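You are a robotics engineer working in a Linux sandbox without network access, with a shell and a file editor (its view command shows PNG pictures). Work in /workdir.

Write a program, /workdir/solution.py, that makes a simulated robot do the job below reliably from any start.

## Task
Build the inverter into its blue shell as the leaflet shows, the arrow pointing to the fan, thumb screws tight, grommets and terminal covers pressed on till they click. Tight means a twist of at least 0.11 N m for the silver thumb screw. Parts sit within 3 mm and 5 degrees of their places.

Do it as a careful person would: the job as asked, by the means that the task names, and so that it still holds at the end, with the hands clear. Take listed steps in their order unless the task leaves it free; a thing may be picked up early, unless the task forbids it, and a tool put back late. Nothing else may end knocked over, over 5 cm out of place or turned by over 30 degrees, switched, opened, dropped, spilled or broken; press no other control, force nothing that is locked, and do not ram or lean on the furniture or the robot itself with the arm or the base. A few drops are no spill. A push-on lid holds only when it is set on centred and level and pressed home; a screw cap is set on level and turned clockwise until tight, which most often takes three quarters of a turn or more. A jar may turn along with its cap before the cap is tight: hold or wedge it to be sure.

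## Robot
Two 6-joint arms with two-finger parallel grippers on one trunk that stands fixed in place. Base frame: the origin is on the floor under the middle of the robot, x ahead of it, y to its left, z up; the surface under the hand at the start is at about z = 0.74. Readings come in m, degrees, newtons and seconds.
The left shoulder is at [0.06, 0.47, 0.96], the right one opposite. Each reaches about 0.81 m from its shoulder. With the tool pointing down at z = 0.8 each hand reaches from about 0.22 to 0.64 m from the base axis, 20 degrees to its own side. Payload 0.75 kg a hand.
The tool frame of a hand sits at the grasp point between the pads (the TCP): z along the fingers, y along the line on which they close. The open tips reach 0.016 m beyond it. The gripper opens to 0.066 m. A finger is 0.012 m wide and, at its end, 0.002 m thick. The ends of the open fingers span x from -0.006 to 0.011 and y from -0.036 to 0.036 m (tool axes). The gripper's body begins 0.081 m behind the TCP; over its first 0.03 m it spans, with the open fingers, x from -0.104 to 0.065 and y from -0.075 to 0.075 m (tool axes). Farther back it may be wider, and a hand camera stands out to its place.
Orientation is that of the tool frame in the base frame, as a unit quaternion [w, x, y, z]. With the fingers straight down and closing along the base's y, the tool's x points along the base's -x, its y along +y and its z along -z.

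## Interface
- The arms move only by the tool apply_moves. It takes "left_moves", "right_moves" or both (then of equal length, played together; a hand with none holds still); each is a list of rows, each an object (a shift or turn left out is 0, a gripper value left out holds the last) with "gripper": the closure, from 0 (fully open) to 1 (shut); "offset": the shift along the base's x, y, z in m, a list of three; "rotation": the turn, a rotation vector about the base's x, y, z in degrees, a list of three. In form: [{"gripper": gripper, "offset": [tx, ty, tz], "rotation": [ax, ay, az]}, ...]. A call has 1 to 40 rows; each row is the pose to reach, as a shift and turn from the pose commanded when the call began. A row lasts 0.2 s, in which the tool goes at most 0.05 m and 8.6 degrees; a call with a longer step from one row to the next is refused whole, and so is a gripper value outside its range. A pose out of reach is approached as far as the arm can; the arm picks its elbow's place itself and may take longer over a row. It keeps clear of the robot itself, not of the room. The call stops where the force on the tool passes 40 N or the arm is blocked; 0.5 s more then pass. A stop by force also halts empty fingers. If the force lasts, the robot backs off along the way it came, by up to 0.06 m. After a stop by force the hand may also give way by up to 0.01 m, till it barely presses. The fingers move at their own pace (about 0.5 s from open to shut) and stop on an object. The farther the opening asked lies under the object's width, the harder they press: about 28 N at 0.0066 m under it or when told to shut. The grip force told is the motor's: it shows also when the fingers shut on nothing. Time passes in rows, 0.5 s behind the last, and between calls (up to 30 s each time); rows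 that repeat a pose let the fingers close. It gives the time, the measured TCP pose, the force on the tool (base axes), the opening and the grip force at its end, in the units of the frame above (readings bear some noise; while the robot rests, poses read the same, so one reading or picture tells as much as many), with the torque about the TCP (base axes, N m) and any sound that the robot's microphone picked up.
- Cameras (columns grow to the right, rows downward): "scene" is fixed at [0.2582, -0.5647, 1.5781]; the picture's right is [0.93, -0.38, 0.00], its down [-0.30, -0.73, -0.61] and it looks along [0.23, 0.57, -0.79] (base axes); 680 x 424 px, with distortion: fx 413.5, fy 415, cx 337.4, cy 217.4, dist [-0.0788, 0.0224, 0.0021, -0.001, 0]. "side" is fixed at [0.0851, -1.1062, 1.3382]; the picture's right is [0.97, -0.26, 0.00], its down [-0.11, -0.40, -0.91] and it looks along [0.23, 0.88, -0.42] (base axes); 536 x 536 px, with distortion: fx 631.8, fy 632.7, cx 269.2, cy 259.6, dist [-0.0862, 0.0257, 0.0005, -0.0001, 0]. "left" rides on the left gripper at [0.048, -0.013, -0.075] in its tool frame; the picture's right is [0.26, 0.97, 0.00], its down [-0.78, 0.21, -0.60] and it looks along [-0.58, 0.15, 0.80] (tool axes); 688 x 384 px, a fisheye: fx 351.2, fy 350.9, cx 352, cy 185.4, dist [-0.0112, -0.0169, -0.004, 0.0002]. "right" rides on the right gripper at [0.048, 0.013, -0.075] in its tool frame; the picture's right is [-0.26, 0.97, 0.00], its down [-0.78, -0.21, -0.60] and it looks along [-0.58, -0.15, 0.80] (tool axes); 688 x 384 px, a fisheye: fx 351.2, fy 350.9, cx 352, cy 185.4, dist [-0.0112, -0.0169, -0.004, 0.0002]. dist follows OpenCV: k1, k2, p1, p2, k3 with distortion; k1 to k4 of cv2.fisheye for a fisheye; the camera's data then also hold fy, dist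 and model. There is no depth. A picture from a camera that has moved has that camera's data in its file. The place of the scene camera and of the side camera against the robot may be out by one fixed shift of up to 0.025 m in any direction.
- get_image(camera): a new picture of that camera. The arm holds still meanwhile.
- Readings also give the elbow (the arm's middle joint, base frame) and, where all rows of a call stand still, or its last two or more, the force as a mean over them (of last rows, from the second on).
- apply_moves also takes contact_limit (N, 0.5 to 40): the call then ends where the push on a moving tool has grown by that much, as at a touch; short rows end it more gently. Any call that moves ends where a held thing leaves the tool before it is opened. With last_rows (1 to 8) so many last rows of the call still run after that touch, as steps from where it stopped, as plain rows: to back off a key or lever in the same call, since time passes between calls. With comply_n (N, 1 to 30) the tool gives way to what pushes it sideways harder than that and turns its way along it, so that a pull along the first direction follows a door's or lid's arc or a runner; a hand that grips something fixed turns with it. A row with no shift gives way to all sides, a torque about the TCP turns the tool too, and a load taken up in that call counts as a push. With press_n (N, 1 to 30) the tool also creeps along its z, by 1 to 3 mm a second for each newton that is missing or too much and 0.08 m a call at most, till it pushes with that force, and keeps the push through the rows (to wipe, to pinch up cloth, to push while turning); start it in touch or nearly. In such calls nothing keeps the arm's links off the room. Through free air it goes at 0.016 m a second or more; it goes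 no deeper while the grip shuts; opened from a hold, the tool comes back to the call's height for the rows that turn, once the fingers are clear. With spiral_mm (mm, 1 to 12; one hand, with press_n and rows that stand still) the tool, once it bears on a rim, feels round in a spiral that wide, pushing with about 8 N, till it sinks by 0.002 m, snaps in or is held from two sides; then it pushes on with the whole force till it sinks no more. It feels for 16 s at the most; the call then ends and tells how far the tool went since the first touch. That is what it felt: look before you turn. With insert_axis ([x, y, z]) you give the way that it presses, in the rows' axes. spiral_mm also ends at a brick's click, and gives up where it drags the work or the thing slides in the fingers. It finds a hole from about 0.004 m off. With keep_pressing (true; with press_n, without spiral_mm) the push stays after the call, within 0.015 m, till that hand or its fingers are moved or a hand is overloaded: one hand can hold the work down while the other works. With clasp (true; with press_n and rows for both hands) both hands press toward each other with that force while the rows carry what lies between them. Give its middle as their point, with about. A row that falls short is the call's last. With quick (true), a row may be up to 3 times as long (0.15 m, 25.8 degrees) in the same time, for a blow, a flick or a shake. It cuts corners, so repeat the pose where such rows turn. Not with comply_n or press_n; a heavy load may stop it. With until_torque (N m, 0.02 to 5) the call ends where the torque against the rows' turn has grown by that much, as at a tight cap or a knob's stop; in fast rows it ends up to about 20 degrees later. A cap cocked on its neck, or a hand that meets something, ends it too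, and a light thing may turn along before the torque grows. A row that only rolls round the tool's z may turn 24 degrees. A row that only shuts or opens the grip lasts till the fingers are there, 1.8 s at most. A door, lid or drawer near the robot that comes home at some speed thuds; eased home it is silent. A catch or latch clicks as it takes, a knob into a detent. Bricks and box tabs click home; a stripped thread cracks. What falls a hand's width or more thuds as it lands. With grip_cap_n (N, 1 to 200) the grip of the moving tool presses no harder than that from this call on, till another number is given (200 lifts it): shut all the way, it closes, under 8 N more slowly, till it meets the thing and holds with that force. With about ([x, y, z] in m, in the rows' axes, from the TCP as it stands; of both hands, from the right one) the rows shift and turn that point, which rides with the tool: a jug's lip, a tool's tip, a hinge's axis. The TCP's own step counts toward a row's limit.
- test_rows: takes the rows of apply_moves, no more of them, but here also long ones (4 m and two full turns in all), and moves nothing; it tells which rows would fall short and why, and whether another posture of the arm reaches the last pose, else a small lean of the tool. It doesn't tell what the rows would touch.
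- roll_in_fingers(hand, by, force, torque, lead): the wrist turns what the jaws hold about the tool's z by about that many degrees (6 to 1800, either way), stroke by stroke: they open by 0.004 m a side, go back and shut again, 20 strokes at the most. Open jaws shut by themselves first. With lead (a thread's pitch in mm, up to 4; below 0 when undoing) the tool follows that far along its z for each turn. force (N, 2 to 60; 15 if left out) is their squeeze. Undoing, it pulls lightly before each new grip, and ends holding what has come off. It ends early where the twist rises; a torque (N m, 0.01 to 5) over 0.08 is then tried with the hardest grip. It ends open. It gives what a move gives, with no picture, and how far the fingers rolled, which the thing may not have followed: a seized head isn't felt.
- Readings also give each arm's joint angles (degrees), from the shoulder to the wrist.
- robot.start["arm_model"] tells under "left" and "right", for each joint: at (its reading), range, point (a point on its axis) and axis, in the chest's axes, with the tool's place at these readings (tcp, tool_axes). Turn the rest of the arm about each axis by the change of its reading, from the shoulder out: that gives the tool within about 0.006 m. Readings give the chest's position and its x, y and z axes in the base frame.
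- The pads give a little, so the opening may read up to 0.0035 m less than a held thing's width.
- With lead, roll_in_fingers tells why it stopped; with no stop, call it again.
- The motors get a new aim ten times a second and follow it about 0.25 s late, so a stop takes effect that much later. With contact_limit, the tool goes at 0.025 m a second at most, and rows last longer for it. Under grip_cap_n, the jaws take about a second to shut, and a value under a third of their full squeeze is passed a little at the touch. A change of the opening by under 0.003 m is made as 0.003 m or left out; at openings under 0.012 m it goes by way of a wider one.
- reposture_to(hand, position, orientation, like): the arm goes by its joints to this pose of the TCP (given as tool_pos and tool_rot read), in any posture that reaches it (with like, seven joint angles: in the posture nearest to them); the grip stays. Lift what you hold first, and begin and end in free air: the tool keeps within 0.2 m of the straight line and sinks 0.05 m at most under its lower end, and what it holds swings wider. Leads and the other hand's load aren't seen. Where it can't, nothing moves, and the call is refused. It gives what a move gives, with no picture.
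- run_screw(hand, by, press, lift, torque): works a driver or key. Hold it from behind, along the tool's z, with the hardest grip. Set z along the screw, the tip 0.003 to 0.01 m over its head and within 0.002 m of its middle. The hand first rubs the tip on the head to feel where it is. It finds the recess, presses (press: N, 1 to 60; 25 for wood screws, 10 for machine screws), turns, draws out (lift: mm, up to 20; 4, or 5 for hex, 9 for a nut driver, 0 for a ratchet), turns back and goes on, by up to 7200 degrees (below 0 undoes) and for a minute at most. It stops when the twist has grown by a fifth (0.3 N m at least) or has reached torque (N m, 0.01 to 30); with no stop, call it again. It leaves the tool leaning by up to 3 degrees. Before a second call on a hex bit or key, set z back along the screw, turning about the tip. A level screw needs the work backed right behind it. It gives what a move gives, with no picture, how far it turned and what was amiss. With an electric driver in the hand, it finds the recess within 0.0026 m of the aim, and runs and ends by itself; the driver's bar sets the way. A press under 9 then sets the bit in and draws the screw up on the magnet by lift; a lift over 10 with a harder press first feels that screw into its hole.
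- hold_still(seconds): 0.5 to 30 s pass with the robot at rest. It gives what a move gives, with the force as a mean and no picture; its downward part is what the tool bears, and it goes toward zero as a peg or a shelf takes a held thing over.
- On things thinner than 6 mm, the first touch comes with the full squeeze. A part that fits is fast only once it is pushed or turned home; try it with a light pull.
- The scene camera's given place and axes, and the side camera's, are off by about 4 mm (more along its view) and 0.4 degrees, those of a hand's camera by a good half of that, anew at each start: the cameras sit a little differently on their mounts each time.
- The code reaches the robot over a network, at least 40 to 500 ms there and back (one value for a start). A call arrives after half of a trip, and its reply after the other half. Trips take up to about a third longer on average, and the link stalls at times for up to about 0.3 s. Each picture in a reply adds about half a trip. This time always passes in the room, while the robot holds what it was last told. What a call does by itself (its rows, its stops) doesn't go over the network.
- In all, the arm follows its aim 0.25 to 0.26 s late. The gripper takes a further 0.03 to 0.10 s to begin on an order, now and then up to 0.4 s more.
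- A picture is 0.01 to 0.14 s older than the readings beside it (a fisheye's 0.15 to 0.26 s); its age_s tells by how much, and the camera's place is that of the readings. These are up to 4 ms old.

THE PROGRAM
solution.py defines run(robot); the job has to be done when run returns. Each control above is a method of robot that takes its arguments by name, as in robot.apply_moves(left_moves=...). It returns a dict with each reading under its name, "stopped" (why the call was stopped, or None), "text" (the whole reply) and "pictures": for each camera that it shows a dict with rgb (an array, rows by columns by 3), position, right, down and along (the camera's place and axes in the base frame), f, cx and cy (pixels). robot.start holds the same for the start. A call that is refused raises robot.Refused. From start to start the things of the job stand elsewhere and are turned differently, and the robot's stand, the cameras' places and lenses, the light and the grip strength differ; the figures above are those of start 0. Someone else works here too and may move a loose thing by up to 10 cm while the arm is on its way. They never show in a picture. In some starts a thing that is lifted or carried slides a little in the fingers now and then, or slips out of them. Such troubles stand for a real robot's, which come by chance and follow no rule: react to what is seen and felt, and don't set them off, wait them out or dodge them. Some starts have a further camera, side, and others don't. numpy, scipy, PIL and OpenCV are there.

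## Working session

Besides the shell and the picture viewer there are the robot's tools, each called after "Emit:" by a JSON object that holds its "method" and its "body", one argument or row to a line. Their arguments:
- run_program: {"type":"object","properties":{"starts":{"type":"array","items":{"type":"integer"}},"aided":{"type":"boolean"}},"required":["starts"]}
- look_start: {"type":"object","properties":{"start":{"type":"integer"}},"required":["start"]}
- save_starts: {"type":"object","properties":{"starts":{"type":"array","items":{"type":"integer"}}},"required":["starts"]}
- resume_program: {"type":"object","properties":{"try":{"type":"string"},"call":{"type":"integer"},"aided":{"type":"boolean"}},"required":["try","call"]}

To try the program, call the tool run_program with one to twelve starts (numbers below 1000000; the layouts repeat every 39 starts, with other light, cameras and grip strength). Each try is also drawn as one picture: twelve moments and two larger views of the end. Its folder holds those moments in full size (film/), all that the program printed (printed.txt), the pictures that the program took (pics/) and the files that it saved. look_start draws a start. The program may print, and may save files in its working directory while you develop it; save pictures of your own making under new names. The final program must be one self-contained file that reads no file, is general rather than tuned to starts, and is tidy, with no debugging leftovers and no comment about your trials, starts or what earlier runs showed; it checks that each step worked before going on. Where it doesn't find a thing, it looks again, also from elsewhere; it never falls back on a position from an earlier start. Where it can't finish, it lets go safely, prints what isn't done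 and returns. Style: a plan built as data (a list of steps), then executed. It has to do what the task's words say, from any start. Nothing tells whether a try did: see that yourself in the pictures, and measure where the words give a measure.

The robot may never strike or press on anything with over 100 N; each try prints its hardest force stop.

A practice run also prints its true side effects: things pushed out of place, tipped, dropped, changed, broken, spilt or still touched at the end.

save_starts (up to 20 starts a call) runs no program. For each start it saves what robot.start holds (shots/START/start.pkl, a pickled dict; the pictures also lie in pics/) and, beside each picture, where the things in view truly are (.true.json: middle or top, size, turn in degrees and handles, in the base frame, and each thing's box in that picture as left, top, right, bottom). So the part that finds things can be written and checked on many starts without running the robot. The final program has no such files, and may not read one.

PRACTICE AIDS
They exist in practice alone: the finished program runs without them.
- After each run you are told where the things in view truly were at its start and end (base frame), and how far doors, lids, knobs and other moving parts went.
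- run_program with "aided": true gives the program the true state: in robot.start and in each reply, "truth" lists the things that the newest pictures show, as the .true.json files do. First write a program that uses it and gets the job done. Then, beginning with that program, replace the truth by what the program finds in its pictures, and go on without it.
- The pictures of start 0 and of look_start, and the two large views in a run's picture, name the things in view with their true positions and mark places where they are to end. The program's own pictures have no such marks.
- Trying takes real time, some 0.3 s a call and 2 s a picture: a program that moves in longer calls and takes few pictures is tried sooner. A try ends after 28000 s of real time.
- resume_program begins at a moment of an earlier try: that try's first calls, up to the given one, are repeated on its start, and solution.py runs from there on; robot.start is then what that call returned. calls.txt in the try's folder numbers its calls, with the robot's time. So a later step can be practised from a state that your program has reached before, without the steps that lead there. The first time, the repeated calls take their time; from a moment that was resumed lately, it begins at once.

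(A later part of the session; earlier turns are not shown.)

```bash
cd /workdir; cat src/m_stance.py src/n_skill.py src/p_plan.py; cat build.py
```

```text
# ---------------------------------------------------------------- choosing where the case stands

Move = namedtuple("Move", "cost sweep leg")  # sweep: the poses that the case passes through on this leg
UPPER_SEAT = shift(z=0.03)
FIN_GRASPS = [g._replace(T=UPPER_SEAT @ g.T) for x in (0, -45, 45)
              for g in pinches((x, 0, 42), (Y, -Y), 41.6, 8, (0, 22, -22, 42, -42), 14, abs(x) / 150)]
WALL_GRASPS = [g for x, y in ((-27, -44.5), (-50, -44.5), (36, 44.5), (55, 44.5))
               for g in pinches((x, y, 29.6), (Y, -Y), 3, 15, (0, 22, -22, 42, -42), cost=abs(x) / 150)]
NEVER = 50.0  # the cost of what cannot be done


def levelled(T):
    return flat(T[0, 3], T[1, 3], heading(T[:3, 0]))


def free_seats(cell, step):
    return [seat for seat in step.seats if not any(t.seat is seat for t in cell.things)]


def loose(cell, kind):
    return [t for t in cell.all(kind) if t.seat is None]


def built_before(kind):
    """The shapes and poses that make up the case when the turn of a kind of part comes."""
    steps = itertools.takewhile(lambda step: step.kind is not kind, PLAN)
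    return [(LOWER.shape, np.eye(4))] + [(step.kind.shape, seat) for step in steps for seat in step.seats]


def tightness(clearance):
    return np.where(clearance < 0.008, np.inf, np.maximum(0, 1 - clearance / 0.025))


def under(points, poses, margin):
    """Whether the case in each of many poses comes within a margin of each of some points."""
    x, y = np.moveaxis(np.abs((points[:, :2] - poses[:, None, :2, 3]) @ poses[:, :2, :2]) - margin, -1, 0)
    return (x < 0.118) & (y < 0.046) | (x < 0.095) & (y < 0.072 - margin / 3)


def in_the_way(cell, points, poses):
    """Whether the case in each of many poses would keep the hands from each of some points. Far off, they come in at a slant."""
    ways = np.array([(arm.chain.shoulder - points) * (1, 1, 0) for arm in cell.arms])
    way = ways[np.linalg.norm(ways, axis=2).argmin(axis=0), np.arange(len(points))]
    slant = np.clip(np.linalg.norm(way, axis=1, keepdims=True) - 0.55, 0, 0.08) * unit(way)
    return under(points, poses, 0.033) | under(points + slant, poses, 0.033)


def strides(A, B):
    """How much of a move it is from each of many poses on the bench to another."""
    turned = np.arccos(np.clip((A[..., :2, 0] * B[..., :2, 0]).sum(axis=-1), -1, 1))
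    return np.hypot(np.linalg.norm((A - B)[..., :2, 3], axis=-1) / 0.2, turned)


class Slides:
    """The ways of dragging the case, as a graph with a node for each stance and for each grasp that is within reach there."""

    def __init__(self, poses, neighbours, cost, hindrance):
        self.count = count = len(poses)
        usable = (cost < 3.5) & np.isfinite(hindrance)[:, None]
        stance, column = np.nonzero(usable)
        self.stance, self.column = np.r_[np.arange(count), stance], np.r_[np.full(count, -1), column]
        node = count - 1 + np.cumsum(usable).reshape(usable.shape)
        (a, b), source = neighbours, len(self.stance)
        pair, k = np.nonzero(usable[a] & usable[b])
        toll = strides(poses[a], poses[b])[pair] * (1 + 0.6 * cost[a[pair], k] + 0.3 * hindrance[a[pair]])
        edges = [(node[a[pair], k], node[b[pair], k], toll), (stance, node[usable], cost[usable] / 2),
                 (node[usable], stance, 2 + cost[usable] / 2), (np.full(count, source), np.arange(count), np.ones(count))]
        start, end, weight = map(np.concatenate, zip(*edges))
        self.graph = coo_matrix((weight + 1e-6, (start, end)), (source + 1,) * 2).tocsr()

    def costs(self, prices):
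        """The least cost from each stance, given a price for ending at each."""
        self.graph.data[-self.count:] = prices + 1e-6
        far, self.next = dijkstra(self.graph, indices=len(self.stance), return_predecessors=True, limit=prices.min() + 30)
        return far[:self.count]

    def first_leg(self):
        """The arm and grasp, and the stances, of the first leg from the last stance under the latest prices."""
        nodes = [self.next[self.count - 1]]
        while nodes[-1] >= self.count:
            nodes.append(self.next[nodes[-1]])
        return self.column[nodes[0]], self.stance[nodes[:-1]]


class Stances:
    """The poses in which the case has room on the bench, and what the steps of the job cost in each."""

    def __init__(self, cell):
        self.cell, self.tables = cell, {}
        grid = np.arange(0.3, 0.66, 0.01), np.arange(-0.36, 0.37, 0.02), np.arange(0, 360, 15)
        poses = level_poses(*grid)
        clearance = Floor([(t.shape, t.pose) for t in cell.things if not t.kind.grasps] + cell.bounds).clearance(LOWER.shape, poses)
        free = np.isfinite(tightness(clearance))
        self.grid, self.tight = poses[free], tightness(clearance[free])
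        index = np.where(free, np.cumsum(free) - 1, -1).reshape([len(g) for g in grid])
        index = np.pad(index, ((1, 1), (1, 1), (0, 0)), constant_values=-1)
        ways = [way for way in itertools.product((-1, 0, 1), repeat=3) if 0 < np.abs(way).sum() < 3]
        pairs = np.hstack([(index.ravel(), np.roll(index, way, (0, 1, 2)).ravel()) for way in ways])
        self.neighbours = pairs[:, (pairs >= 0).all(axis=0)]
        self.handles = {closed: [g._replace(cost=g.cost + c) for g in grasps
                                 if (c := crowding(g, np.eye(4), built_before(RED_COVER if closed else UPPER))) < 2]
                        for closed, grasps in ((False, WALL_GRASPS), (True, FIN_GRASPS))}

    def table(self, key, costs):
        """Costs at all stances and, in a last row, where the case stands now."""
        if key not in self.tables:
            self.tables[key] = costs(self.grid)
        return np.vstack([self.tables[key], costs(self.poses[-1:])])

    def grasping(self, grasps):
        return self.table(id(grasps), lambda poses: reach_costs(self.cell, grasps, poses).reshape(len(poses), -1))

    def filling(self, step, seat):
        """What filling a seat costs at each stance, for each arm and grasp."""
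        def costs(poses):
            cost = np.full((len(poses), 2, len(step.kind.grasps)), np.inf)
            for at, k, snug in step.fitting[id(seat)]:
                cost[..., k] = np.minimum(cost[..., k], snug + reach_costs(self.cell, [step.kind.grasps[k]], poses @ at)[..., 0])
            return cost

        steadying = self.grasping(FIN_GRASPS).reshape(len(self.poses), 2, -1).min(axis=2)[:, ::-1, None] / 2 if step.steadied else 0
        return self.table(id(seat), costs) + steadying

    def move(self, steps, stuck):
        """The move of the case that best serves the steps to come, or None if it had better stay.

        The steps are gone through backwards, to find what the rest of the job costs from each stance, later moves included.
        """
        cell, case, here = self.cell, self.cell.one(LOWER), len(self.grid)
        self.poses = np.vstack([self.grid, levelled(case.pose)[None]])
        near = np.flatnonzero(strides(self.grid, self.poses[here]) < 0.25)
        neighbours = np.hstack([self.neighbours, (near, np.full(len(near), here))])
        later, hindrance, handles = 0, np.r_[self.tight, 0], self.handles[True]
        for step in steps[::-1]:
            parts, seats = loose(cell, step.kind), free_seats(cell, step)
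            barred = np.zeros(len(self.poses))
            for part in parts:
                if part in stuck:
                    hindrance[:-1] += np.where(under(part.middle[None], self.grid, 0.015)[:, 0], np.inf, 0)
                    barred += NEVER * in_the_way(cell, part.middle[None], self.poses)[:, 0]
                elif part.kind.small:
                    hindrance[:-1] += 1.5 * in_the_way(cell, part.middle[None], self.grid)[:, 0]
                elif part.parent is None:
                    hindrance[:-1] += tightness(Floor([(part.shape, part.pose)]).clearance(LOWER.shape, self.grid))
            handles = {UPPER: self.handles[False], BOARD: LOWER.grasps}.get(step.kind, handles)
            grip = self.grasping(handles)
            slides = None if handles is LOWER.grasps else Slides(self.poses, neighbours, grip, hindrance)
            held = Relay(cell, parts, resting_sites(cell, parts)).holds(vetted=step is steps[0])
            costs = [np.minimum((self.filling(step, seat) + held).min(axis=(1, 2)), NEVER) for seat in seats]
            onward = {(): later}
            for left in (c for n in range(len(seats)) for c in itertools.combinations(range(len(seats)), n + 1)):
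                value = np.min([costs[k] + onward[tuple(j for j in left if j != k)] for k in left], axis=0) + barred * (len(left) == 1)
                prices = value + hindrance
                moving = slides.costs(prices) if slides else 2 + grip.min(axis=1) + (prices + grip.min(axis=1)).min()
                if step.kind is SCREW and len(left) == len(step.seats):
                    moving = moving + 15  # the upper shell is not fast yet
                later = onward[left] = np.minimum(value, moving)
        if moving[here] > value[here] - 0.3:
            return None
        if slides is None:
            move = self.lift(prices[:-1])
            return move if move and move.cost < value[here] else None
        column, path = slides.first_leg()
        arm, k = divmod(column, len(handles))
        site = Site(self.poses[path[-1]], 0, cell.bench, None, LOWER.rests[0])
        return Move(moving[here], self.poses[path], Leg(case, cell.arms[arm], handles[k], self.poses[here], site, site.T))

    def lift(self, prices):
        """The best way to carry the case to a stance."""
        cell, case = self.cell, self.cell.one(LOWER)
        best = np.argsort(prices + self.grasping(LOWER.grasps)[:-1].min(axis=1))[:400]
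        sites = resting_sites(cell, [case])
        goals = [Site(T, np.inf, cell.bench, FLAT_ENTRY, LOWER.rests[0]) for T in self.grid[best]]
        cost, legs = Relay(cell, [case], sites + goals).way(np.r_[np.full(len(sites), np.inf), prices[best] + 1.2])
        return Move(cost, np.array([leg.place for leg in legs]), legs[0]) if legs else None


# ---------------------------------------------------------------- picking up and putting down

TIPS = pose(PINCH) @ turn(X, 180)
SHORT = 0.0025  # how far above an entry a part is lined up
LINER_LEAN = shift(y=-0.034) @ turn(X, 6) @ shift(y=0.034)  # leaves room for a finger between the liner and the wall


def sight(cell, arm, thing):
    """Observe a thing that ought to be in view, and give it up for lost if it is not."""
    if thing not in cell.observe(arm, thing).fits and thing.seat is None:
        thing.lose()
        raise Trouble("the %s is not where it was" % thing.name)


def close_in(cell, leg):
    """Bring the open fingers round a thing and shut them."""
    arm, thing, grasp = leg.arm, leg.thing, leg.grasp
    thing.respin(inv(thing.pose) @ leg.pick if thing.kind.sides > 1 else np.eye(4))

    def goal(short):
        return thing.pose @ grasp.T @ shift(z=-short)

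    planned = goal(0)
    cell.travel(arm, goal(0.04), grasp.opening)
    for short, pace in ((0.015, 0.025), (0, 0.006)):
        sight(cell, arm, thing)
        if max(np.divide(gap_between(planned, goal(0)), (0.012, 14))) > 1:
            raise Trouble("the %s lies otherwise than it seemed" % thing.name)
        arm.glide(goal(short), pace=pace, free=short > 0)
    arm.settle(goal(0) @ TIPS, TIPS, (1.0, 1.0, 0.7, 1.5, 1.5, 1.5), tries=4)
    arm.grip(0)
    if not holds(arm, grasp):
        arm.grip(grasp.opening)
        arm.glide(arm.tool.pose @ shift(z=-0.04), free=False)
        thing.loosen(thing.play())
        raise Trouble("the fingers did not shut on the %s as they should" % thing.name)


def holds(arm, grasp):
    return min(grasp.width - 2, 0.85 * grasp.width - 1) < arm.gap < grasp.width + 1.2


def pick(cell, leg):
    """Take hold of a thing and lift it."""
    arm, thing, pinch = leg.arm, leg.thing, leg.grasp.T @ pose(PINCH)
    close_in(cell, leg)
    slid = twist(inv(thing.pose @ pinch) @ arm.tool.pose @ pose(PINCH)) * (1, 0, 1, 0, 1, 0)
    held = pose(PINCH) @ inv(untwist(slid)) @ inv(pinch)
    thing.put(arm.tool, held, carried(inv(held) @ pose(PINCH), doubt([1.2, 0.4, 1.2], [1.5, 3, 1.5])))
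    arm.load, arm.grasp = thing, leg.grasp
    arm.glide(shift(z=0.03) @ arm.tool.pose, pace=0.012, free=False)
    check_load(cell, arm)


def check_load(cell, arm, *doubted):
    """Observe, and make sure that the hand still holds its part."""
    thing = arm.load
    seen = thing in cell.observe(arm, *doubted).fits
    if not holds(arm, arm.grasp) or (not seen and arm.grasp.width < 2):
        arm.unload()
        thing.lose()
        raise Trouble("the %s has left the fingers" % thing.name)


class Berth:
    """A held part and the place that it is going to."""

    def __init__(self, cell, leg, lean=np.eye(4)):
        self.cell, self.arm, self.thing, self.site, self.lean = cell, leg.arm, leg.thing, leg.site, lean
        self.host, self.entry, self.place, self.opening = leg.site.host, leg.site.entry, leg.place, leg.grasp.opening

    @property
    def lead(self):
        return self.thing.T @ self.entry.lead

    @property
    def off(self):
        """The part's twist from its place."""
        return twist(inv(self.host.pose @ self.place @ self.lean) @ self.thing.pose)

    def goal(self, height):
        """The tool's pose with the part that far out of its place."""
        return self.host.pose @ self.place @ shift(z=height) @ self.lean @ inv(self.thing.T)

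    def look(self):
        check_load(self.cell, self.arm, self.cell.one(LOWER))

    def approach(self):
        self.cell.travel(self.arm, self.goal(self.entry.heights[0] + self.entry.hover))
        self.look()

    def enter(self, height):
        """Line the part up over a height at which it may catch, and take it a little way past."""
        arm = self.arm
        arm.glide(self.goal(height + 0.006), pace=0.012, free=height == self.entry.heights[0])
        for _ in range(1 + (self.site.entry is not FLAT_ENTRY)):
            self.look()
            arm.settle(self.goal(height) @ self.lead, self.lead, self.entry.slack, SHORT)
        arm.advance(self.lead, min(SHORT + 0.003, self.off[2] + 0.001))

    def sink(self, depth):
        """Ease the part down to a height. Tells whether it got there."""
        for height in np.linspace(self.off[2], depth, 2 + int(abs(self.off[2] - depth) / 0.009))[1:]:
            self.arm.glide(self.goal(height), pace=0.003, free=False)
            if self.off[2] > max(height, 0) + 0.004:
                return False
        self.look()
        return self.off[2] < max(depth, 0) + 0.002

    def back_out(self):
        self.arm.glide(self.goal(self.entry.heights[0] + 0.012), pace=0.006, free=False)

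    def insert(self, depth=-0.001):
        self.approach()
        for _ in range(5):
            for height in self.entry.heights:
                self.enter(height)
            if self.sink(depth):
                return
            self.back_out()
        raise Trouble("the %s does not go in" % self.thing.name)

    def let_go(self, opening=None):
        """Open the fingers, draw back and look at the part."""
        arm, thing, rest = self.arm, self.thing, self.site.rest
        arm.play([arm.lead(arm.q, 0)] * 2)
        arm.grip(opening or self.opening)
        arm.unload()
        if rest:
            thing.lie(self.host.pose @ self.place, rest, *((3, 5) if self.host is self.cell.bench else (1, 1)))
        else:
            thing.put(self.host, self.place @ untwist(self.off * (1, 1, 1, 0, 0, 1) * (self.lean[2, 2] == 1)), doubt(0, 0))
            thing.loosen(thing.leeway(1, 1))
        arm.glide(arm.tool.pose @ shift(z=-0.035), pace=0.012, free=False)
        self.lean = np.eye(4)
        return thing in self.cell.observe(arm, thing).fits


def anchored(leg):
    """The leg with its place told in the frame of the site's host, so that it follows what is learnt of the host."""
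    return leg._replace(place=inv(leg.site.host.pose) @ leg.place)


def shift_part(cell, leg):
    """Carry a part to a site where it rests."""
    leg = anchored(leg)
    pick(cell, leg)
    berth = Berth(cell, leg)
    berth.insert()
    berth.let_go()


def fetch(cell, step):
    """Get a part for a step into the hand that can build it in, by way of other sites if need be. Returns the last leg."""
    parts, host = loose(cell, step.kind), cell.one(step.host)
    for _ in range(5):
        sites = resting_sites(cell, parts)
        goals = [Site(host.pose @ inv(host.seat) @ seat, np.inf, host, step.entry, None) for seat in free_seats(cell, step)]
        _, legs = Relay(cell, parts, sites + goals, step.steepest).way(np.r_[np.full(len(sites), np.inf), np.zeros(len(goals))])
        if not legs:
            if not (step.kind.small and any(set_aside(cell, part, cell.one(LOWER).pose[None], True) for part in parts)):
                break
        elif len(legs) == 1:
            leg = anchored(legs[0])
            pick(cell, leg)
            return leg
        else:
            shift_part(cell, legs[0])
            parts = [legs[0].thing]
    raise Trouble("there is no way to bring the %s" % step.kind.name)


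def set_aside(cell, thing, sweep, rough=False):
    """Take a small part out of the way of the case, best to where both hands reach it. Tells whether there was a way."""
    sites = [site for site in resting_sites(cell, [thing]) if not rough or site.rest.lying]
    if not sites or rough and not thing.rest.lying:
        return False
    relay, points = Relay(cell, [thing], sites, rough=rough), np.array([site.T[:3, 3] for site in sites])
    reach = np.minimum(np.minimum.reduceat(relay.cost.min(axis=2), relay.first)[1:], 3).sum(axis=1) / 2
    prices = np.where([site.host is cell.bench for site in sites], 3 + reach + under(points, sweep, 0.07).any(axis=0), 0)
    _, legs = relay.way(np.where(in_the_way(cell, points, sweep).any(axis=0), np.inf, relay.fees[1:] + prices))
    if legs:
        shift_part(cell, legs[0])
    return bool(legs) or not rough and set_aside(cell, thing, sweep, True)


def slide(cell, leg):
    """Drag the case along the bench."""
    arm, case = leg.arm, leg.thing
    close_in(cell, leg)
    try:
        for _ in range(3):
            hold = inv(case.pose) @ arm.tool.pose
            path, way = arm.line(leg.place @ hold, 0.012), (leg.place @ hold - arm.tool.pose)[:3, 3]
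            if path is None:
                break
            pull = arm.yielding(3.5 * unit(way), PINCH)
            arm.run([aim + pull for aim in arm.aims_for(path)[:-1]])
            arm.run([arm.lead(arm.q, 0)] * 2)
            case.lie(levelled(arm.tool.pose @ inv(hold)), case.rest, 3, 3)
            cell.observe(arm, case)
            if max(np.divide(gap_between(case.pose, leg.place), (0.005, 4))) < 1:
                break
    finally:
        arm.grip(leg.grasp.opening)
    case.loosen(case.leeway([1.5, 1.5, 0], [0, 0, 1]))
    arm.glide(arm.tool.pose @ shift(z=-0.05), pace=0.012, free=False)
    sight(cell, arm, case)


def stand_case(cell, stances, steps):
    """Move the case, as far as that helps, to where the hands reach what comes next. Small parts are kept clear of it."""
    stuck = []
    for _ in range(20):
        move = stances.move(steps, stuck)
        sweep = move.sweep if move else cell.one(LOWER).pose[None]
        later = [t for t in cell.things if t.kind.small and t.seat is None and (move or t.kind is not steps[0].kind)]
        blocking = [t for t in later if t not in stuck and in_the_way(cell, t.middle[None], sweep).any()]
        if blocking:
            stuck += [] if set_aside(cell, blocking[0], sweep) else blocking[:1]
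        elif move:
            (shift_part if move.leg.site.entry else slide)(cell, move.leg)
        else:
            return


# ---------------------------------------------------------------- the job

@dataclass(eq=False)
class Step:
    """Fill each of the `seats` (poses in the lower shell's frame) with a part of a kind.

    `host` is the part that it fits to; `steepest` limits the grasp's tilt; `steadied` asks for the other hand on the case.
    """
    text: str
    kind: Kind
    seats: list
    entry: Entry
    skill: callable
    host: Kind = LOWER
    steepest: int = 90
    steadied: bool = False

    @cached_property
    def fitting(self):
        """For each seat: the part's poses in it and the grasps that have room there, with the cost of their crowding."""
        ways = {id(seat): [(at, k, crowding(grasp, roomy(self.kind, at), built_before(self.kind), self.kind.rise * at[:3, 2]))
                           for at in self.kind.alike(seat)[:self.kind.sides:1 + self.kind.small] for k, grasp in enumerate(self.kind.grasps)
                           if steepness(grasp) <= self.steepest and (at @ grasp.T)[2, 2] < -0.35] for seat in self.seats}
        return {key: [way for way in found if np.isfinite(way[2])] for key, found in ways.items()}


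BOARD_SEAT = shift(z=0.0068)
FAN_SEAT, OUTLET_SEAT = shift(-0.113, 0, 0.003) @ turn(Z, -90), shift(0.113, 0, 0.003) @ turn(Z, 90)
END_ENTRY = Entry((0.0266,), 0.04, np.eye(4), (0.35, 0.7, 1.2, 1.5, 0.6, 0.8))
COVER_ENTRY = Entry((0.017,), 0.025, shift(z=-0.0095), (0.4, 0.4, 1.2, 1.5, 1.5, 9))
PLAN = [
    Step("press the grommets into the flanges", GROMMET, [shift(a * 0.07, b * 0.061, 0.0128) for a, b in CORNERS],
         Entry((0.0084,), 0.03, shift(z=-0.0127), (0.5, 0.5, 1.2, 2, 2, 9)), press_grommet, steepest=30),
    Step("lay the liner in the lower shell", LINER, [shift(z=0.003)],
         Entry((0.008,), 0.06, np.eye(4), (0.6, 0.8, 1.2, 1.5, 1, 0.8)), lay_liner),
    Step("set the circuit board on the liner", BOARD, [BOARD_SEAT],
         Entry((0.023, 0.003), 0.045, np.eye(4), (0.5, 0.7, 1.2, 1, 0.6, 0.5)), set_in),
    Step("lay the thermal pad on the heat sink", PAD, [BOARD_SEAT @ shift(-0.022, 0.0298, 0.049)],
         Entry((0.0,), 0.03, np.eye(4), (0.7, 0.6, 1.2, 2, 1.5, 1.2)), set_in, host=BOARD),
    Step("slide the fan end in at the arrow's head", FAN, [FAN_SEAT], END_ENTRY, set_in),
    Step("slide the outlet end in", OUTLET, [OUTLET_SEAT], END_ENTRY, set_in),
    Step("put the upper shell on", UPPER, [UPPER_SEAT], Entry((0.029,), 0.03, np.eye(4), (0.6, 0.35, 1.2, 1, 0.5, 0.25)), close_case),
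    Step("screw the thumb screws tight", SCREW, [UPPER_SEAT @ shift(a * 0.101, b * 0.0375, 0.0385) for a, b in CORNERS],
         Entry((0.01,), 0.025, SCREW_TIP, (0.35, 0.35, 1.2, 1, 1, 9)), drive_screw, steepest=0),
] + [
    Step("press the %s on" % kind.name, kind, [FAN_SEAT @ shift(x, -0.0185, 0.042) @ turn(X, 90)], COVER_ENTRY, press_cover,
         host=FAN, steadied=True) for kind, x in ((RED_COVER, 0.0271), (BLACK_COVER, -0.0271))
]
import sys,glob
"""build.py [extra files]: concatenates src/*.py (all, or those before the letter given as -x) and extras into solution.py"""
args=sys.argv[1:]; upto='z'
if args and args[0].startswith('-'): upto=args.pop(0)[1]
s=''.join(open(f).read() for f in sorted(glob.glob('/workdir/src/*.py')) if f.split('/')[-1][0]<=upto)
for a in args: s+='\n\n'+open(a).read()
if args: s='import os; os.environ["OMP_NUM_THREADS"]=os.environ["OPENBLAS_NUM_THREADS"]="1"\n'+s
open('/workdir/solution.py','w').write(s); compile(s,'solution.py','exec'); print(len(s.splitlines()),'lines')
```

```bash
cd /workdir; cat exp/hook.py exp/aid.py dev.py ed.py; cat exp/s1.py; wc -l exp/e*.py
```

```text
import pickle,time as _time
np.set_printoptions(linewidth=200,precision=2,suppress=True)
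SIX=np.array([1e3,1e3,1e3,57.3,57.3,57.3])
NOTE=['']; COUNT=[0]; LOG=open('log.txt','w')
def say(*a):
    print(*a,file=LOG); LOG.flush()
def _overlay(view,items,scale=1.5):
    im=cv2.resize((255*(view.rgb[:,:,::-1]/255.)**.75).astype(np.uint8),None,fx=scale,fy=scale,interpolation=cv2.INTER_CUBIC)
    for shape,T,col in items:
        Tc=inv(view.T)@T; P=apply(Tc,shape.samples[shape.outline(inv(Tc)[:3,3]),:3]); uv=((view.pixels(P[P[:,2]>.01])+.5)*scale).astype(int)
        uv=uv[(uv>=0).all(1)&(uv<im.shape[1::-1]).all(1)]; im[uv[:,1],uv[:,0]]=col
    return im
_observe=Cell.observe
def observe(self,arm,*a,**k):
    before={t:t.pose for t in self.things}; tool=arm.tool.pose
    v=_observe(self,arm,*a,**k); COUNT[0]+=1
    im=_overlay(v,[(t.shape,t.pose,(0,255,255) if t is arm.load else (0,255,0)) for t in v.fits]+[(t.shape,t.pose,(0,0,255)) for t in v.missed])
    cv2.putText(im,f'{COUNT[0]} {NOTE[0]} t={arm.reply["time"]} gap={arm.gap:.1f}',(5,im.shape[0]-8),0,.6,(255,255,255),1); cv2.imwrite(f'o{COUNT[0]:03d}.jpg',im,[1,88])
    def mv(t): return norm((apply(inv(arm.tool.pose)@t.pose,t.shape.middle)-apply(inv(tool)@before[t],t.shape.middle)))*1e3
    say(f' o{COUNT[0]} {arm.side[0]} '+' '.join(f'{t.name}:{f.cover:.2f}/{mv(t):.1f}' for t,f in v.fits.items() if t in before)+' | '+' '.join(f'{t.name}:{f.cover:.2f}({f.seen})' for t,f in v.missed.items() if f.seen>12))
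    pickle.dump(dict(T=v.T,M=arm.camera.T,gap=arm.gap,side=arm.side,things=[(t.name,t.pose) for t in self.things],note=NOTE[0],tool=arm.tool.pose,load=arm.load and self.things.index(arm.load),pic=CALLS['pic']),open(f'o{COUNT[0]:03d}.pkl','wb')) if KEEP else 0
    return v
Cell.observe=observe
KEEP=True; CALLS={}
_take=Arm.take
def take(self,picture): CALLS['pic']=dict(picture,rgb=cv2.imencode('.webp',picture['rgb'],[64,101])[1]); return _take(self,picture)
Arm.take=take
_read=Arm.read
def read(self,reply):
    _read(self,reply); known=('time','left','right','chest')
    extra=[l for l in reply['text'].split('\n') if l and not l.startswith(known)]
    extra=[l for l in extra if not l.startswith('stops so far')]
    if extra and reply['time']>0: say('   !!',reply['time'],' | '.join(extra)[:400])
Arm.read=read
def note(*a): NOTE[0]=' '.join(str(x) for x in a); say('==',NOTE[0])

_settle=Arm.settle
def settle(self,goal,spot,slack,short=0.0,**k):
    t0=self.reply['time']; N[0]=0; r=_settle(self,goal,spot,slack,short,**k); say(f'  settle n={N[0]} left={r:.2f}',-twist(inv(self.tool.pose@spot)@goal)*SIX); return r
Arm.settle=settle; N=[0]; _nudge=Arm.nudge
def nudge(self,step):
    q=self.q; _nudge(self,step); N[0]+=1; NUD.write(' '.join(f'{x:.3f}' for x in np.r_[N[0],step,self.q-q,self.bias,self.drag])+'\n'); NUD.flush()
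Arm.nudge=nudge; NUD=open('nudges.txt','w')

_steer=Arm.steer; STE=open('steers.txt','w')
def steer(self,path,*a,**k):
    q=self.q; b=self.bias.copy(); d=self.drag.copy(); r=_steer(self,path,*a,**k); late=path[-1]-([q]+list(path))[len(path)//2]
    STE.write(self.side+' '+(self.load.name if self.load else '-')+' '+' '.join(f'{x:.3f}' for x in np.r_[path[-1],late,self.q-path[-1],b,d])+'\n'); STE.flush(); return r
Arm.steer=steer

def watch(robot):
    g=robot.get_image
    def get_image(**k):
        r=g(**k); CALLS['truth']=r.get('truth',[]); return r
    try: robot.get_image=get_image
    except Exception as e: say('cannot wrap',e)
def true_near(name,p):
    c=[t for t in CALLS.get('truth',[]) if name in t['name']]
    if not c: return None
    t=min(c,key=lambda t:norm(np.array(t['centre'])-p[:3])); return t['centre'],t['yaw'],t['tilt']
def true_pose(t):
    """pose of a part's own frame from a truth entry (resting parts)"""
    n=t['name']; F=flat(*t['centre'][:2],t['yaw']); lo,hi=t['foot_top_z']
    if 'fan' in n: return F@shift(0,.0055,.003)
    if 'outlet' in n: return F@shift(0,-.006,.003)
    if 'board' in n: return F@turn(Z,-90)
    if 'liner' in n or 'upper' in n: return F@shift(z=lo-TABLE)
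    if 'pad' in n: return F@shift(z=t['centre'][2]-TABLE)@turn(X,t['tilt'])
    if 'grommet' in n: return F@shift(z=lo-TABLE+.0127)
    if 'cover' in n: return F@shift(z=.0095)
    if 'screw' in n: return F@shift(-.0065,0,.0074)@turn(Y,-90)
    return F
KINDS={'lower':lower_shell,'upper':upper_shell,'fan':fan_end,'outlet':outlet_end,'board':circuit_board,'liner':liner,'pad':pad,'grommet':grommet,'screw':screw,'cover':lambda:cover('black')}
def kind_of(t): return [k for k in KINDS if k in t['name']][0]
def setup(robot):
    if 'left' not in robot.start.get('pictures',{}) or 'right' not in robot.start['pictures']:
        seen={}; pics={}
        for c in ('scene','left','right'):
            r=robot.get_image(camera=c); pics.update(r['pictures']); seen.update({(t['name'],tuple(t['centre'])):t for t in r['truth']})
        for h in ('left','right'): r=robot.apply_moves(**{h+'_moves':[{'gripper':0}]*3})
        for c in ('left','right'): pics.update(robot.get_image(camera=c)['pictures'])
        robot.start=dict(r,pictures=pics,truth=list(seen.values()))
    cell=Cell(robot); calibrate(cell); P={}
    for t in robot.start['truth']:
        k=kind_of(t); th=cell.add(k,KINDS[k]()); th.rest_at(true_pose(t),5,.1 if k in('grommet','cover') else 2); P.setdefault(k,[]).append(th)
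        if k in('fan','outlet'): th.loosen(doubt(1,[3,.3,.3]))
        if k=='pad': th.loosen(doubt(1,[10,.3,.3]))
        if k=='liner': th.loosen(doubt(1,.3))
    dx,dy=P['liner'][0].pose[:2,3]-(.475,.295)
    for n,f,T in (('strip',strip,flat(.31+dx,.02+dy,90)),('rack',rack,flat(.52+dx,-.2385+dy)),('stand',stand,flat(.51+dx,.295+dy,-90))):
        P[n]=[cell.add(n,f())]; P[n][0].rest_at(T,5,1)
    
    for a in cell.arms: a.swing_to(a.joints_for(pointing(a,(0.33,-0.43*a.chain.sense,0.98)),EASY))
    note('calib')
    for a in cell.arms:
        cell.observe(a); c=P['lower'][0].pose[:3,3]*[1,1,0]
        for roll,z in ((90,.94),(-60,.91)):
            q=next(q for q in (a.joints_for(pointing(a,c+[0,0,z]+unit(a.chain.shoulder-c)*[k,k,0],15,roll),EASY) for k in (.06,.1,.14,.18)) if q is not None); cell.travel(a,q); cell.observe(a)
    return cell,P
def state(a,tag=''):
    say(f'  {tag} t={a.reply["time"]} tip={apply(a.tool.pose,PINCH)*1e3} F={a.force} gap={a.gap:.1f} grip={a.reply[a.side+"_grasp_force"]} bias={a.bias} drag={a.drag}')
def rel(th,T): return twist(inv(T)@th.pose)*SIX
import os; os.environ["OMP_NUM_THREADS"]=os.environ["OPENBLAS_NUM_THREADS"]="1"
import pickle,glob,json,os,sys,time
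for _f in sorted(glob.glob('/workdir/src/*.py')): exec(compile(open(_f).read(),_f,'exec'))
from mont import montage
np.set_printoptions(linewidth=200,precision=2,suppress=True)
def load(run,name='log'): return pickle.load(open(glob.glob(f'/workdir/runs/{run}*/{name}.pkl')[0],'rb'))
def overlay(view,items,scale=2,crop=None,gamma=0.75):
    im=(255*(view.rgb[:,:,::-1]/255.)**gamma).astype(np.uint8)
    im=cv2.resize(im,None,fx=scale,fy=scale,interpolation=cv2.INTER_CUBIC)
    cols=[(0,0,255),(0,255,0),(255,0,255),(0,255,255),(255,255,0)]
    for k,(shape,T) in enumerate(items):
        Tc=inv(view.T)@T
        idx=shape.outline(inv(Tc)[:3,3]); P=apply(Tc,shape.samples[idx,:3]); uv=view.pixels(P[P[:,2]>.01])
        for u,v in (uv+.5)*scale-.5:
            if -5<u<1e4 and -5<v<1e4: cv2.circle(im,(int(round(u)),int(round(v))),0 if scale<2.5 else 1,cols[k%5],-1)
    if crop is not None:
        x0,y0,x1,y1=[int(c*scale) for c in crop]; im=im[y0:y1,x0:x1]
    return np.ascontiguousarray(im)
def crop_at(v,p,half=50,scale=3,items=()):
    u,w=np.clip(v.project(np.array(p)).astype(int),half,v.size-half)
    return overlay(v,items,scale,(u-half,w-half,u+half,w+half))
def rect(v,F,o,ax,ay,x,y,res=5,gamma=.6,step=10):
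    xs=np.arange(x[0],x[1],1/res); ys=np.arange(y[1],y[0],-1/res); P=np.array(o)+xs[None,:,None]*np.array(ax)+ys[:,None,None]*np.array(ay)
    uv=v.project(apply(F,P*MM)).astype(np.float32); im=cv2.remap(v.rgb[:,:,::-1].copy(),uv[...,0],uv[...,1],cv2.INTER_CUBIC); im=(255*(im/255.)**gamma).astype(np.uint8)
    for a in range(-400,400,step):
        for b in range(-400,400,step):
            if x[0]<a<x[1] and y[0]<b<y[1]: cv2.circle(im,(int((a-x[0])*res),int((y[1]-b)*res)),1,(0,255,255),-1)
        if x[0]<a<x[1]: cv2.putText(im,str(a),(int((a-x[0])*res)-10,im.shape[0]-4),0,.35,(0,255,0),1)
        if y[0]<a<y[1]: cv2.putText(im,str(a),(1,int((y[1]-a)*res)+4),0,.35,(0,255,0),1)
    return im
def tune(make,params,obs,fixed=(),rounds=(4,3,2,2),prior=1.0,verbose=True):
    """obs: list of dict(view,T,spread[,guess,extra]); joint fit of the dims and each pose (Schur)"""
    P=dict(params); names=[k for k in P if k not in fixed]; P0=dict(P)
    for o in obs: o.setdefault('guess',o['T'].copy())
    for reach in rounds:
        H=np.eye(len(names))/prior**2/25; b=np.array([P0[k]-P[k] for k in names])/prior**2/25; cov=[]
        sh=make(**P); S=sh.samples; D=[]
        for k in names:
            s2=make(**{**P,k:P[k]+0.01}); d=np.zeros((len(S),3))
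            for si,(a,c) in enumerate(zip(sh.solids,s2.solids)):
                dc=(c.corners-a.corners)/0.01
                if not np.abs(dc).max()>1e-9 or not a.drawn: continue
                rows=np.flatnonzero(S[:,13]==si); j=0
                for e in a.edges:
                    cnt=max(1,round(norm(e[1]-e[0])/sh.spacing)); t=((np.arange(cnt)+.5)/cnt)[:,None]
                    i0=np.abs(a.corners-e[0]).sum(1).argmin(); i1=np.abs(a.corners-e[1]).sum(1).argmin()
                    d[rows[j:j+cnt]]=dc[i0]*(1-t)+dc[i1]*t; j+=cnt
            D.append(d)
        D=np.array(D)
        for o in obs:
            v=o['view']
            f=fit_shape(v,sh,o['guess'],o['spread'],(reach,),start=o['T'],hidden_by=o.get('hid',())); o['T']=f.T; o['cover']=f.cover; cov.append(f.cover)
            sa=inv(v.T)@f.T; e=find_edges(v,sh,sa,reach,[(a,inv(v.T)@b_) for a,b_ in o.get('hid',())])
            if len(e.index)<6: continue
            miss,J=edge_misfit(v,sa,e); sc=max(.6,reach/3); w=e.weights/(1+(miss/sc)**2)**2
            Jd=np.einsum('knj,nj->nk',D[:,e.index],J[:,:3])
            pr=np.linalg.inv(o['spread']); A=pr+J.T@(w[:,None]*J); B=J.T@(w[:,None]*Jd); g=J.T@(w*miss)-pr@twist(inv(o['guess'])@f.T)
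            H+=Jd.T@(w[:,None]*Jd)-B.T@np.linalg.solve(A,B); b+=Jd.T@(w*miss)-B.T@np.linalg.solve(A,g)
        st=np.linalg.solve(H,b)
        for k,s in zip(names,st): P[k]+=s
    sd=np.sqrt(np.diag(np.linalg.inv(H)))
    if verbose: print('cover',np.round(np.percentile(cov,[0,10,50,90]),2),', '.join(f'{k}={P[k]:.2f}'+(f'(±{s:.1f})' if s>.15 else '') for k,s in zip(names,sd)))
    return P
def read_pic(path):
    p=json.load(open(path[:-3]+'json')); p['rgb']=cv2.imread(path)[:,:,::-1].copy(); return p
def start_of(s): return pickle.load(open(f'/workdir/shots/{s}/start.pkl','rb'))
def obs(run,n):
    d=pickle.load(open(glob.glob(f'/workdir/runs/{run}*/o{n:03d}.pkl')[0],'rb')); p=dict(d['pic']); p['rgb']=cv2.imdecode(p['rgb'],1)
    v=View(p); v.T=d['T']; v.things=d['things']; v.gap=d['gap']; v.M=d['M']; v.side=d['side']; v.load=d['load']; v.note=d.get('note'); v.tool=d.get('tool'); v.n=n
    w,h=v.size; rays=v.rays(np.stack(np.meshgrid(np.arange(1,w,3),np.arange(1,h,3)),-1))
    hid=(fingers(round(v.gap*2)/2).cast(v.M[:3,3],rays@v.M[:3,:3].T)[1]>=0)|(rays[:,2]<.5)
    v.clear=1-cv2.dilate(cv2.resize(hid.reshape((h+1)//3,-1).astype(np.uint8),(w,h),interpolation=cv2.INTER_NEAREST),np.ones((5,5),np.uint8)); return v
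def all_obs(run): return [obs(run,int(f[-7:-4])) for f in sorted(glob.glob(f'/workdir/runs/{run}*/o???.pkl'))]
def poses(v,k): return [T for n,T in v.things if n==k]
def survey_log(s,run='027'):
    d=pickle.load(open(f'/workdir/runs/{run}_start{s}/log.pkl','rb'))
    for l in d['log']: l['pic']=dict(l['pic'],rgb=cv2.imdecode(l['pic']['rgb'],1))
    for k,p in d['start']['pictures'].items(): p['rgb']=cv2.imdecode(p['rgb'],1)
    return d
def replay(s,run='027'):
    d=survey_log(s,run)
    class R: start=d['start']
    cell=Cell(R); [a.sight_fingers(d['start']['pictures'][a.side]) for a in cell.arms]; shots=[]
    for l in d['log'][1:]:
        a=cell.arms[l['side']=='right']; a.read(l['reply']); v=a.take(l['pic']); v.arm,v.reply=a,l['reply']; shots.append(v)
    tr={(t['name'],tuple(t['centre'])):t for l in d['log'] for t in l['truth']}
    return cell,shots,list(tr.values())

def calibrated(s):
    cell,V,tr=replay(s); c=pickle.load(open(f'/workdir/v/cal{s}.pkl','rb')); K={k.name:k for k in list(globals().values()) if isinstance(k,Kind)}
    for v,T in zip(V,c['T']): v.T=T
    return V,tr,[(n,K[n].shape,T) for n,T in c['things']],[(Shape([Solid(o,'any') for o in sh]),T) for sh,T in c['B']]
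def sub(f,a,b,n=1):
    f='/workdir/src/'+f+'.py' if '/' not in f and '.' not in f else f
    s=open(f).read(); assert a in s,(f,a); assert n!=1 or s.count(a)==1,(f,a,s.count(a)); open(f,'w').write(s.replace(a,b))
def cut(f,a,b,new):
    f='/workdir/src/'+f+'.py' if '/' not in f and '.' not in f else f
    s=open(f).read(); i=s.index(a); j=s.index(b,i+1) if b else len(s); open(f,'w').write(s[:i]+new+s[j:])
import pickle
def effort_all(q, T):
    q = np.moveaxis(q, -1, 0)
    over = np.maximum(0, [(45 - q[2]) / 22, (q[2] - 145) / 15, (35 - q[4]) / 18, (q[4] - 105) / 12, (abs(q[3]) - 70) / 60, (abs(q[5]) - 130) / 30])
    cost = (over ** 2).sum(axis=0)
    return np.where(np.isnan(cost) | (T[..., 2, 2] > -0.35), np.inf, cost)
GAZES=np.array([turn(Z,b)@turn(Y,180-s)@turn(Z,r) for s in (8,20,32,44) for b in range(0,360,20) for r in range(0,360,20)])
def viewpoint(arm,target,distance):
    T=pose(target)@GAZES@shift(z=-distance)@turn(X,-10)@inv(arm.camera.T)
    q=arm.joints_for_all(T); slant=np.degrees(np.arccos(-GAZES[:,2,2]))
    cost=effort_all(q,T)+(slant/25)**2+np.nan_to_num((((q-arm.q)/(200,200,200,90,200,200))**2).sum(1))
    cost=cost+1e3*np.maximum(0,T[:,0,3]-.57)
    return q[np.argmin(cost)]
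def run(robot):
    cell=Cell(robot); calibrate(cell); log=[]
    keep=lambda p: dict(p,rgb=cv2.imencode('.webp',p['rgb'],[64,101])[1])
    for a in cell.arms: a.swing_to(a.joints_for(pointing(a,(0.33,-0.43*a.chain.sense,0.98))))
    r=robot.get_image(camera='scene'); log.append(dict(side='scene',pic=keep(r['pictures']['scene']),truth=r['truth']))
    for a in cell.arms:
        for x,y in ((.28,.46),(.28,.26),(.28,.06),(.47,.06),(.47,.26),(.47,.46),(.65,.40),(.65,.22),(.63,.04)):
            q=viewpoint(a,(x,-y*a.chain.sense,TABLE),.25); cell.travel(a,q)
            r=robot.get_image(camera=a.side); log.append(dict(side=a.side,pic=keep(r['pictures'][a.side]),truth=r['truth'],q=a.q,reply={k:v for k,v in a.reply.items() if k!='pictures'}))
    pickle.dump(dict(log=log,start=dict(robot.start,pictures={k:keep(p) for k,p in robot.start['pictures'].items()})),open('log.pkl','wb'))
   28 exp/e1.py
   40 exp/e2.py
   12 exp/e3.py
   26 exp/e4.py
   31 exp/e5.py
   51 exp/e6.py
   21 exp/e7.py
   33 exp/e8.py
  242 total
```

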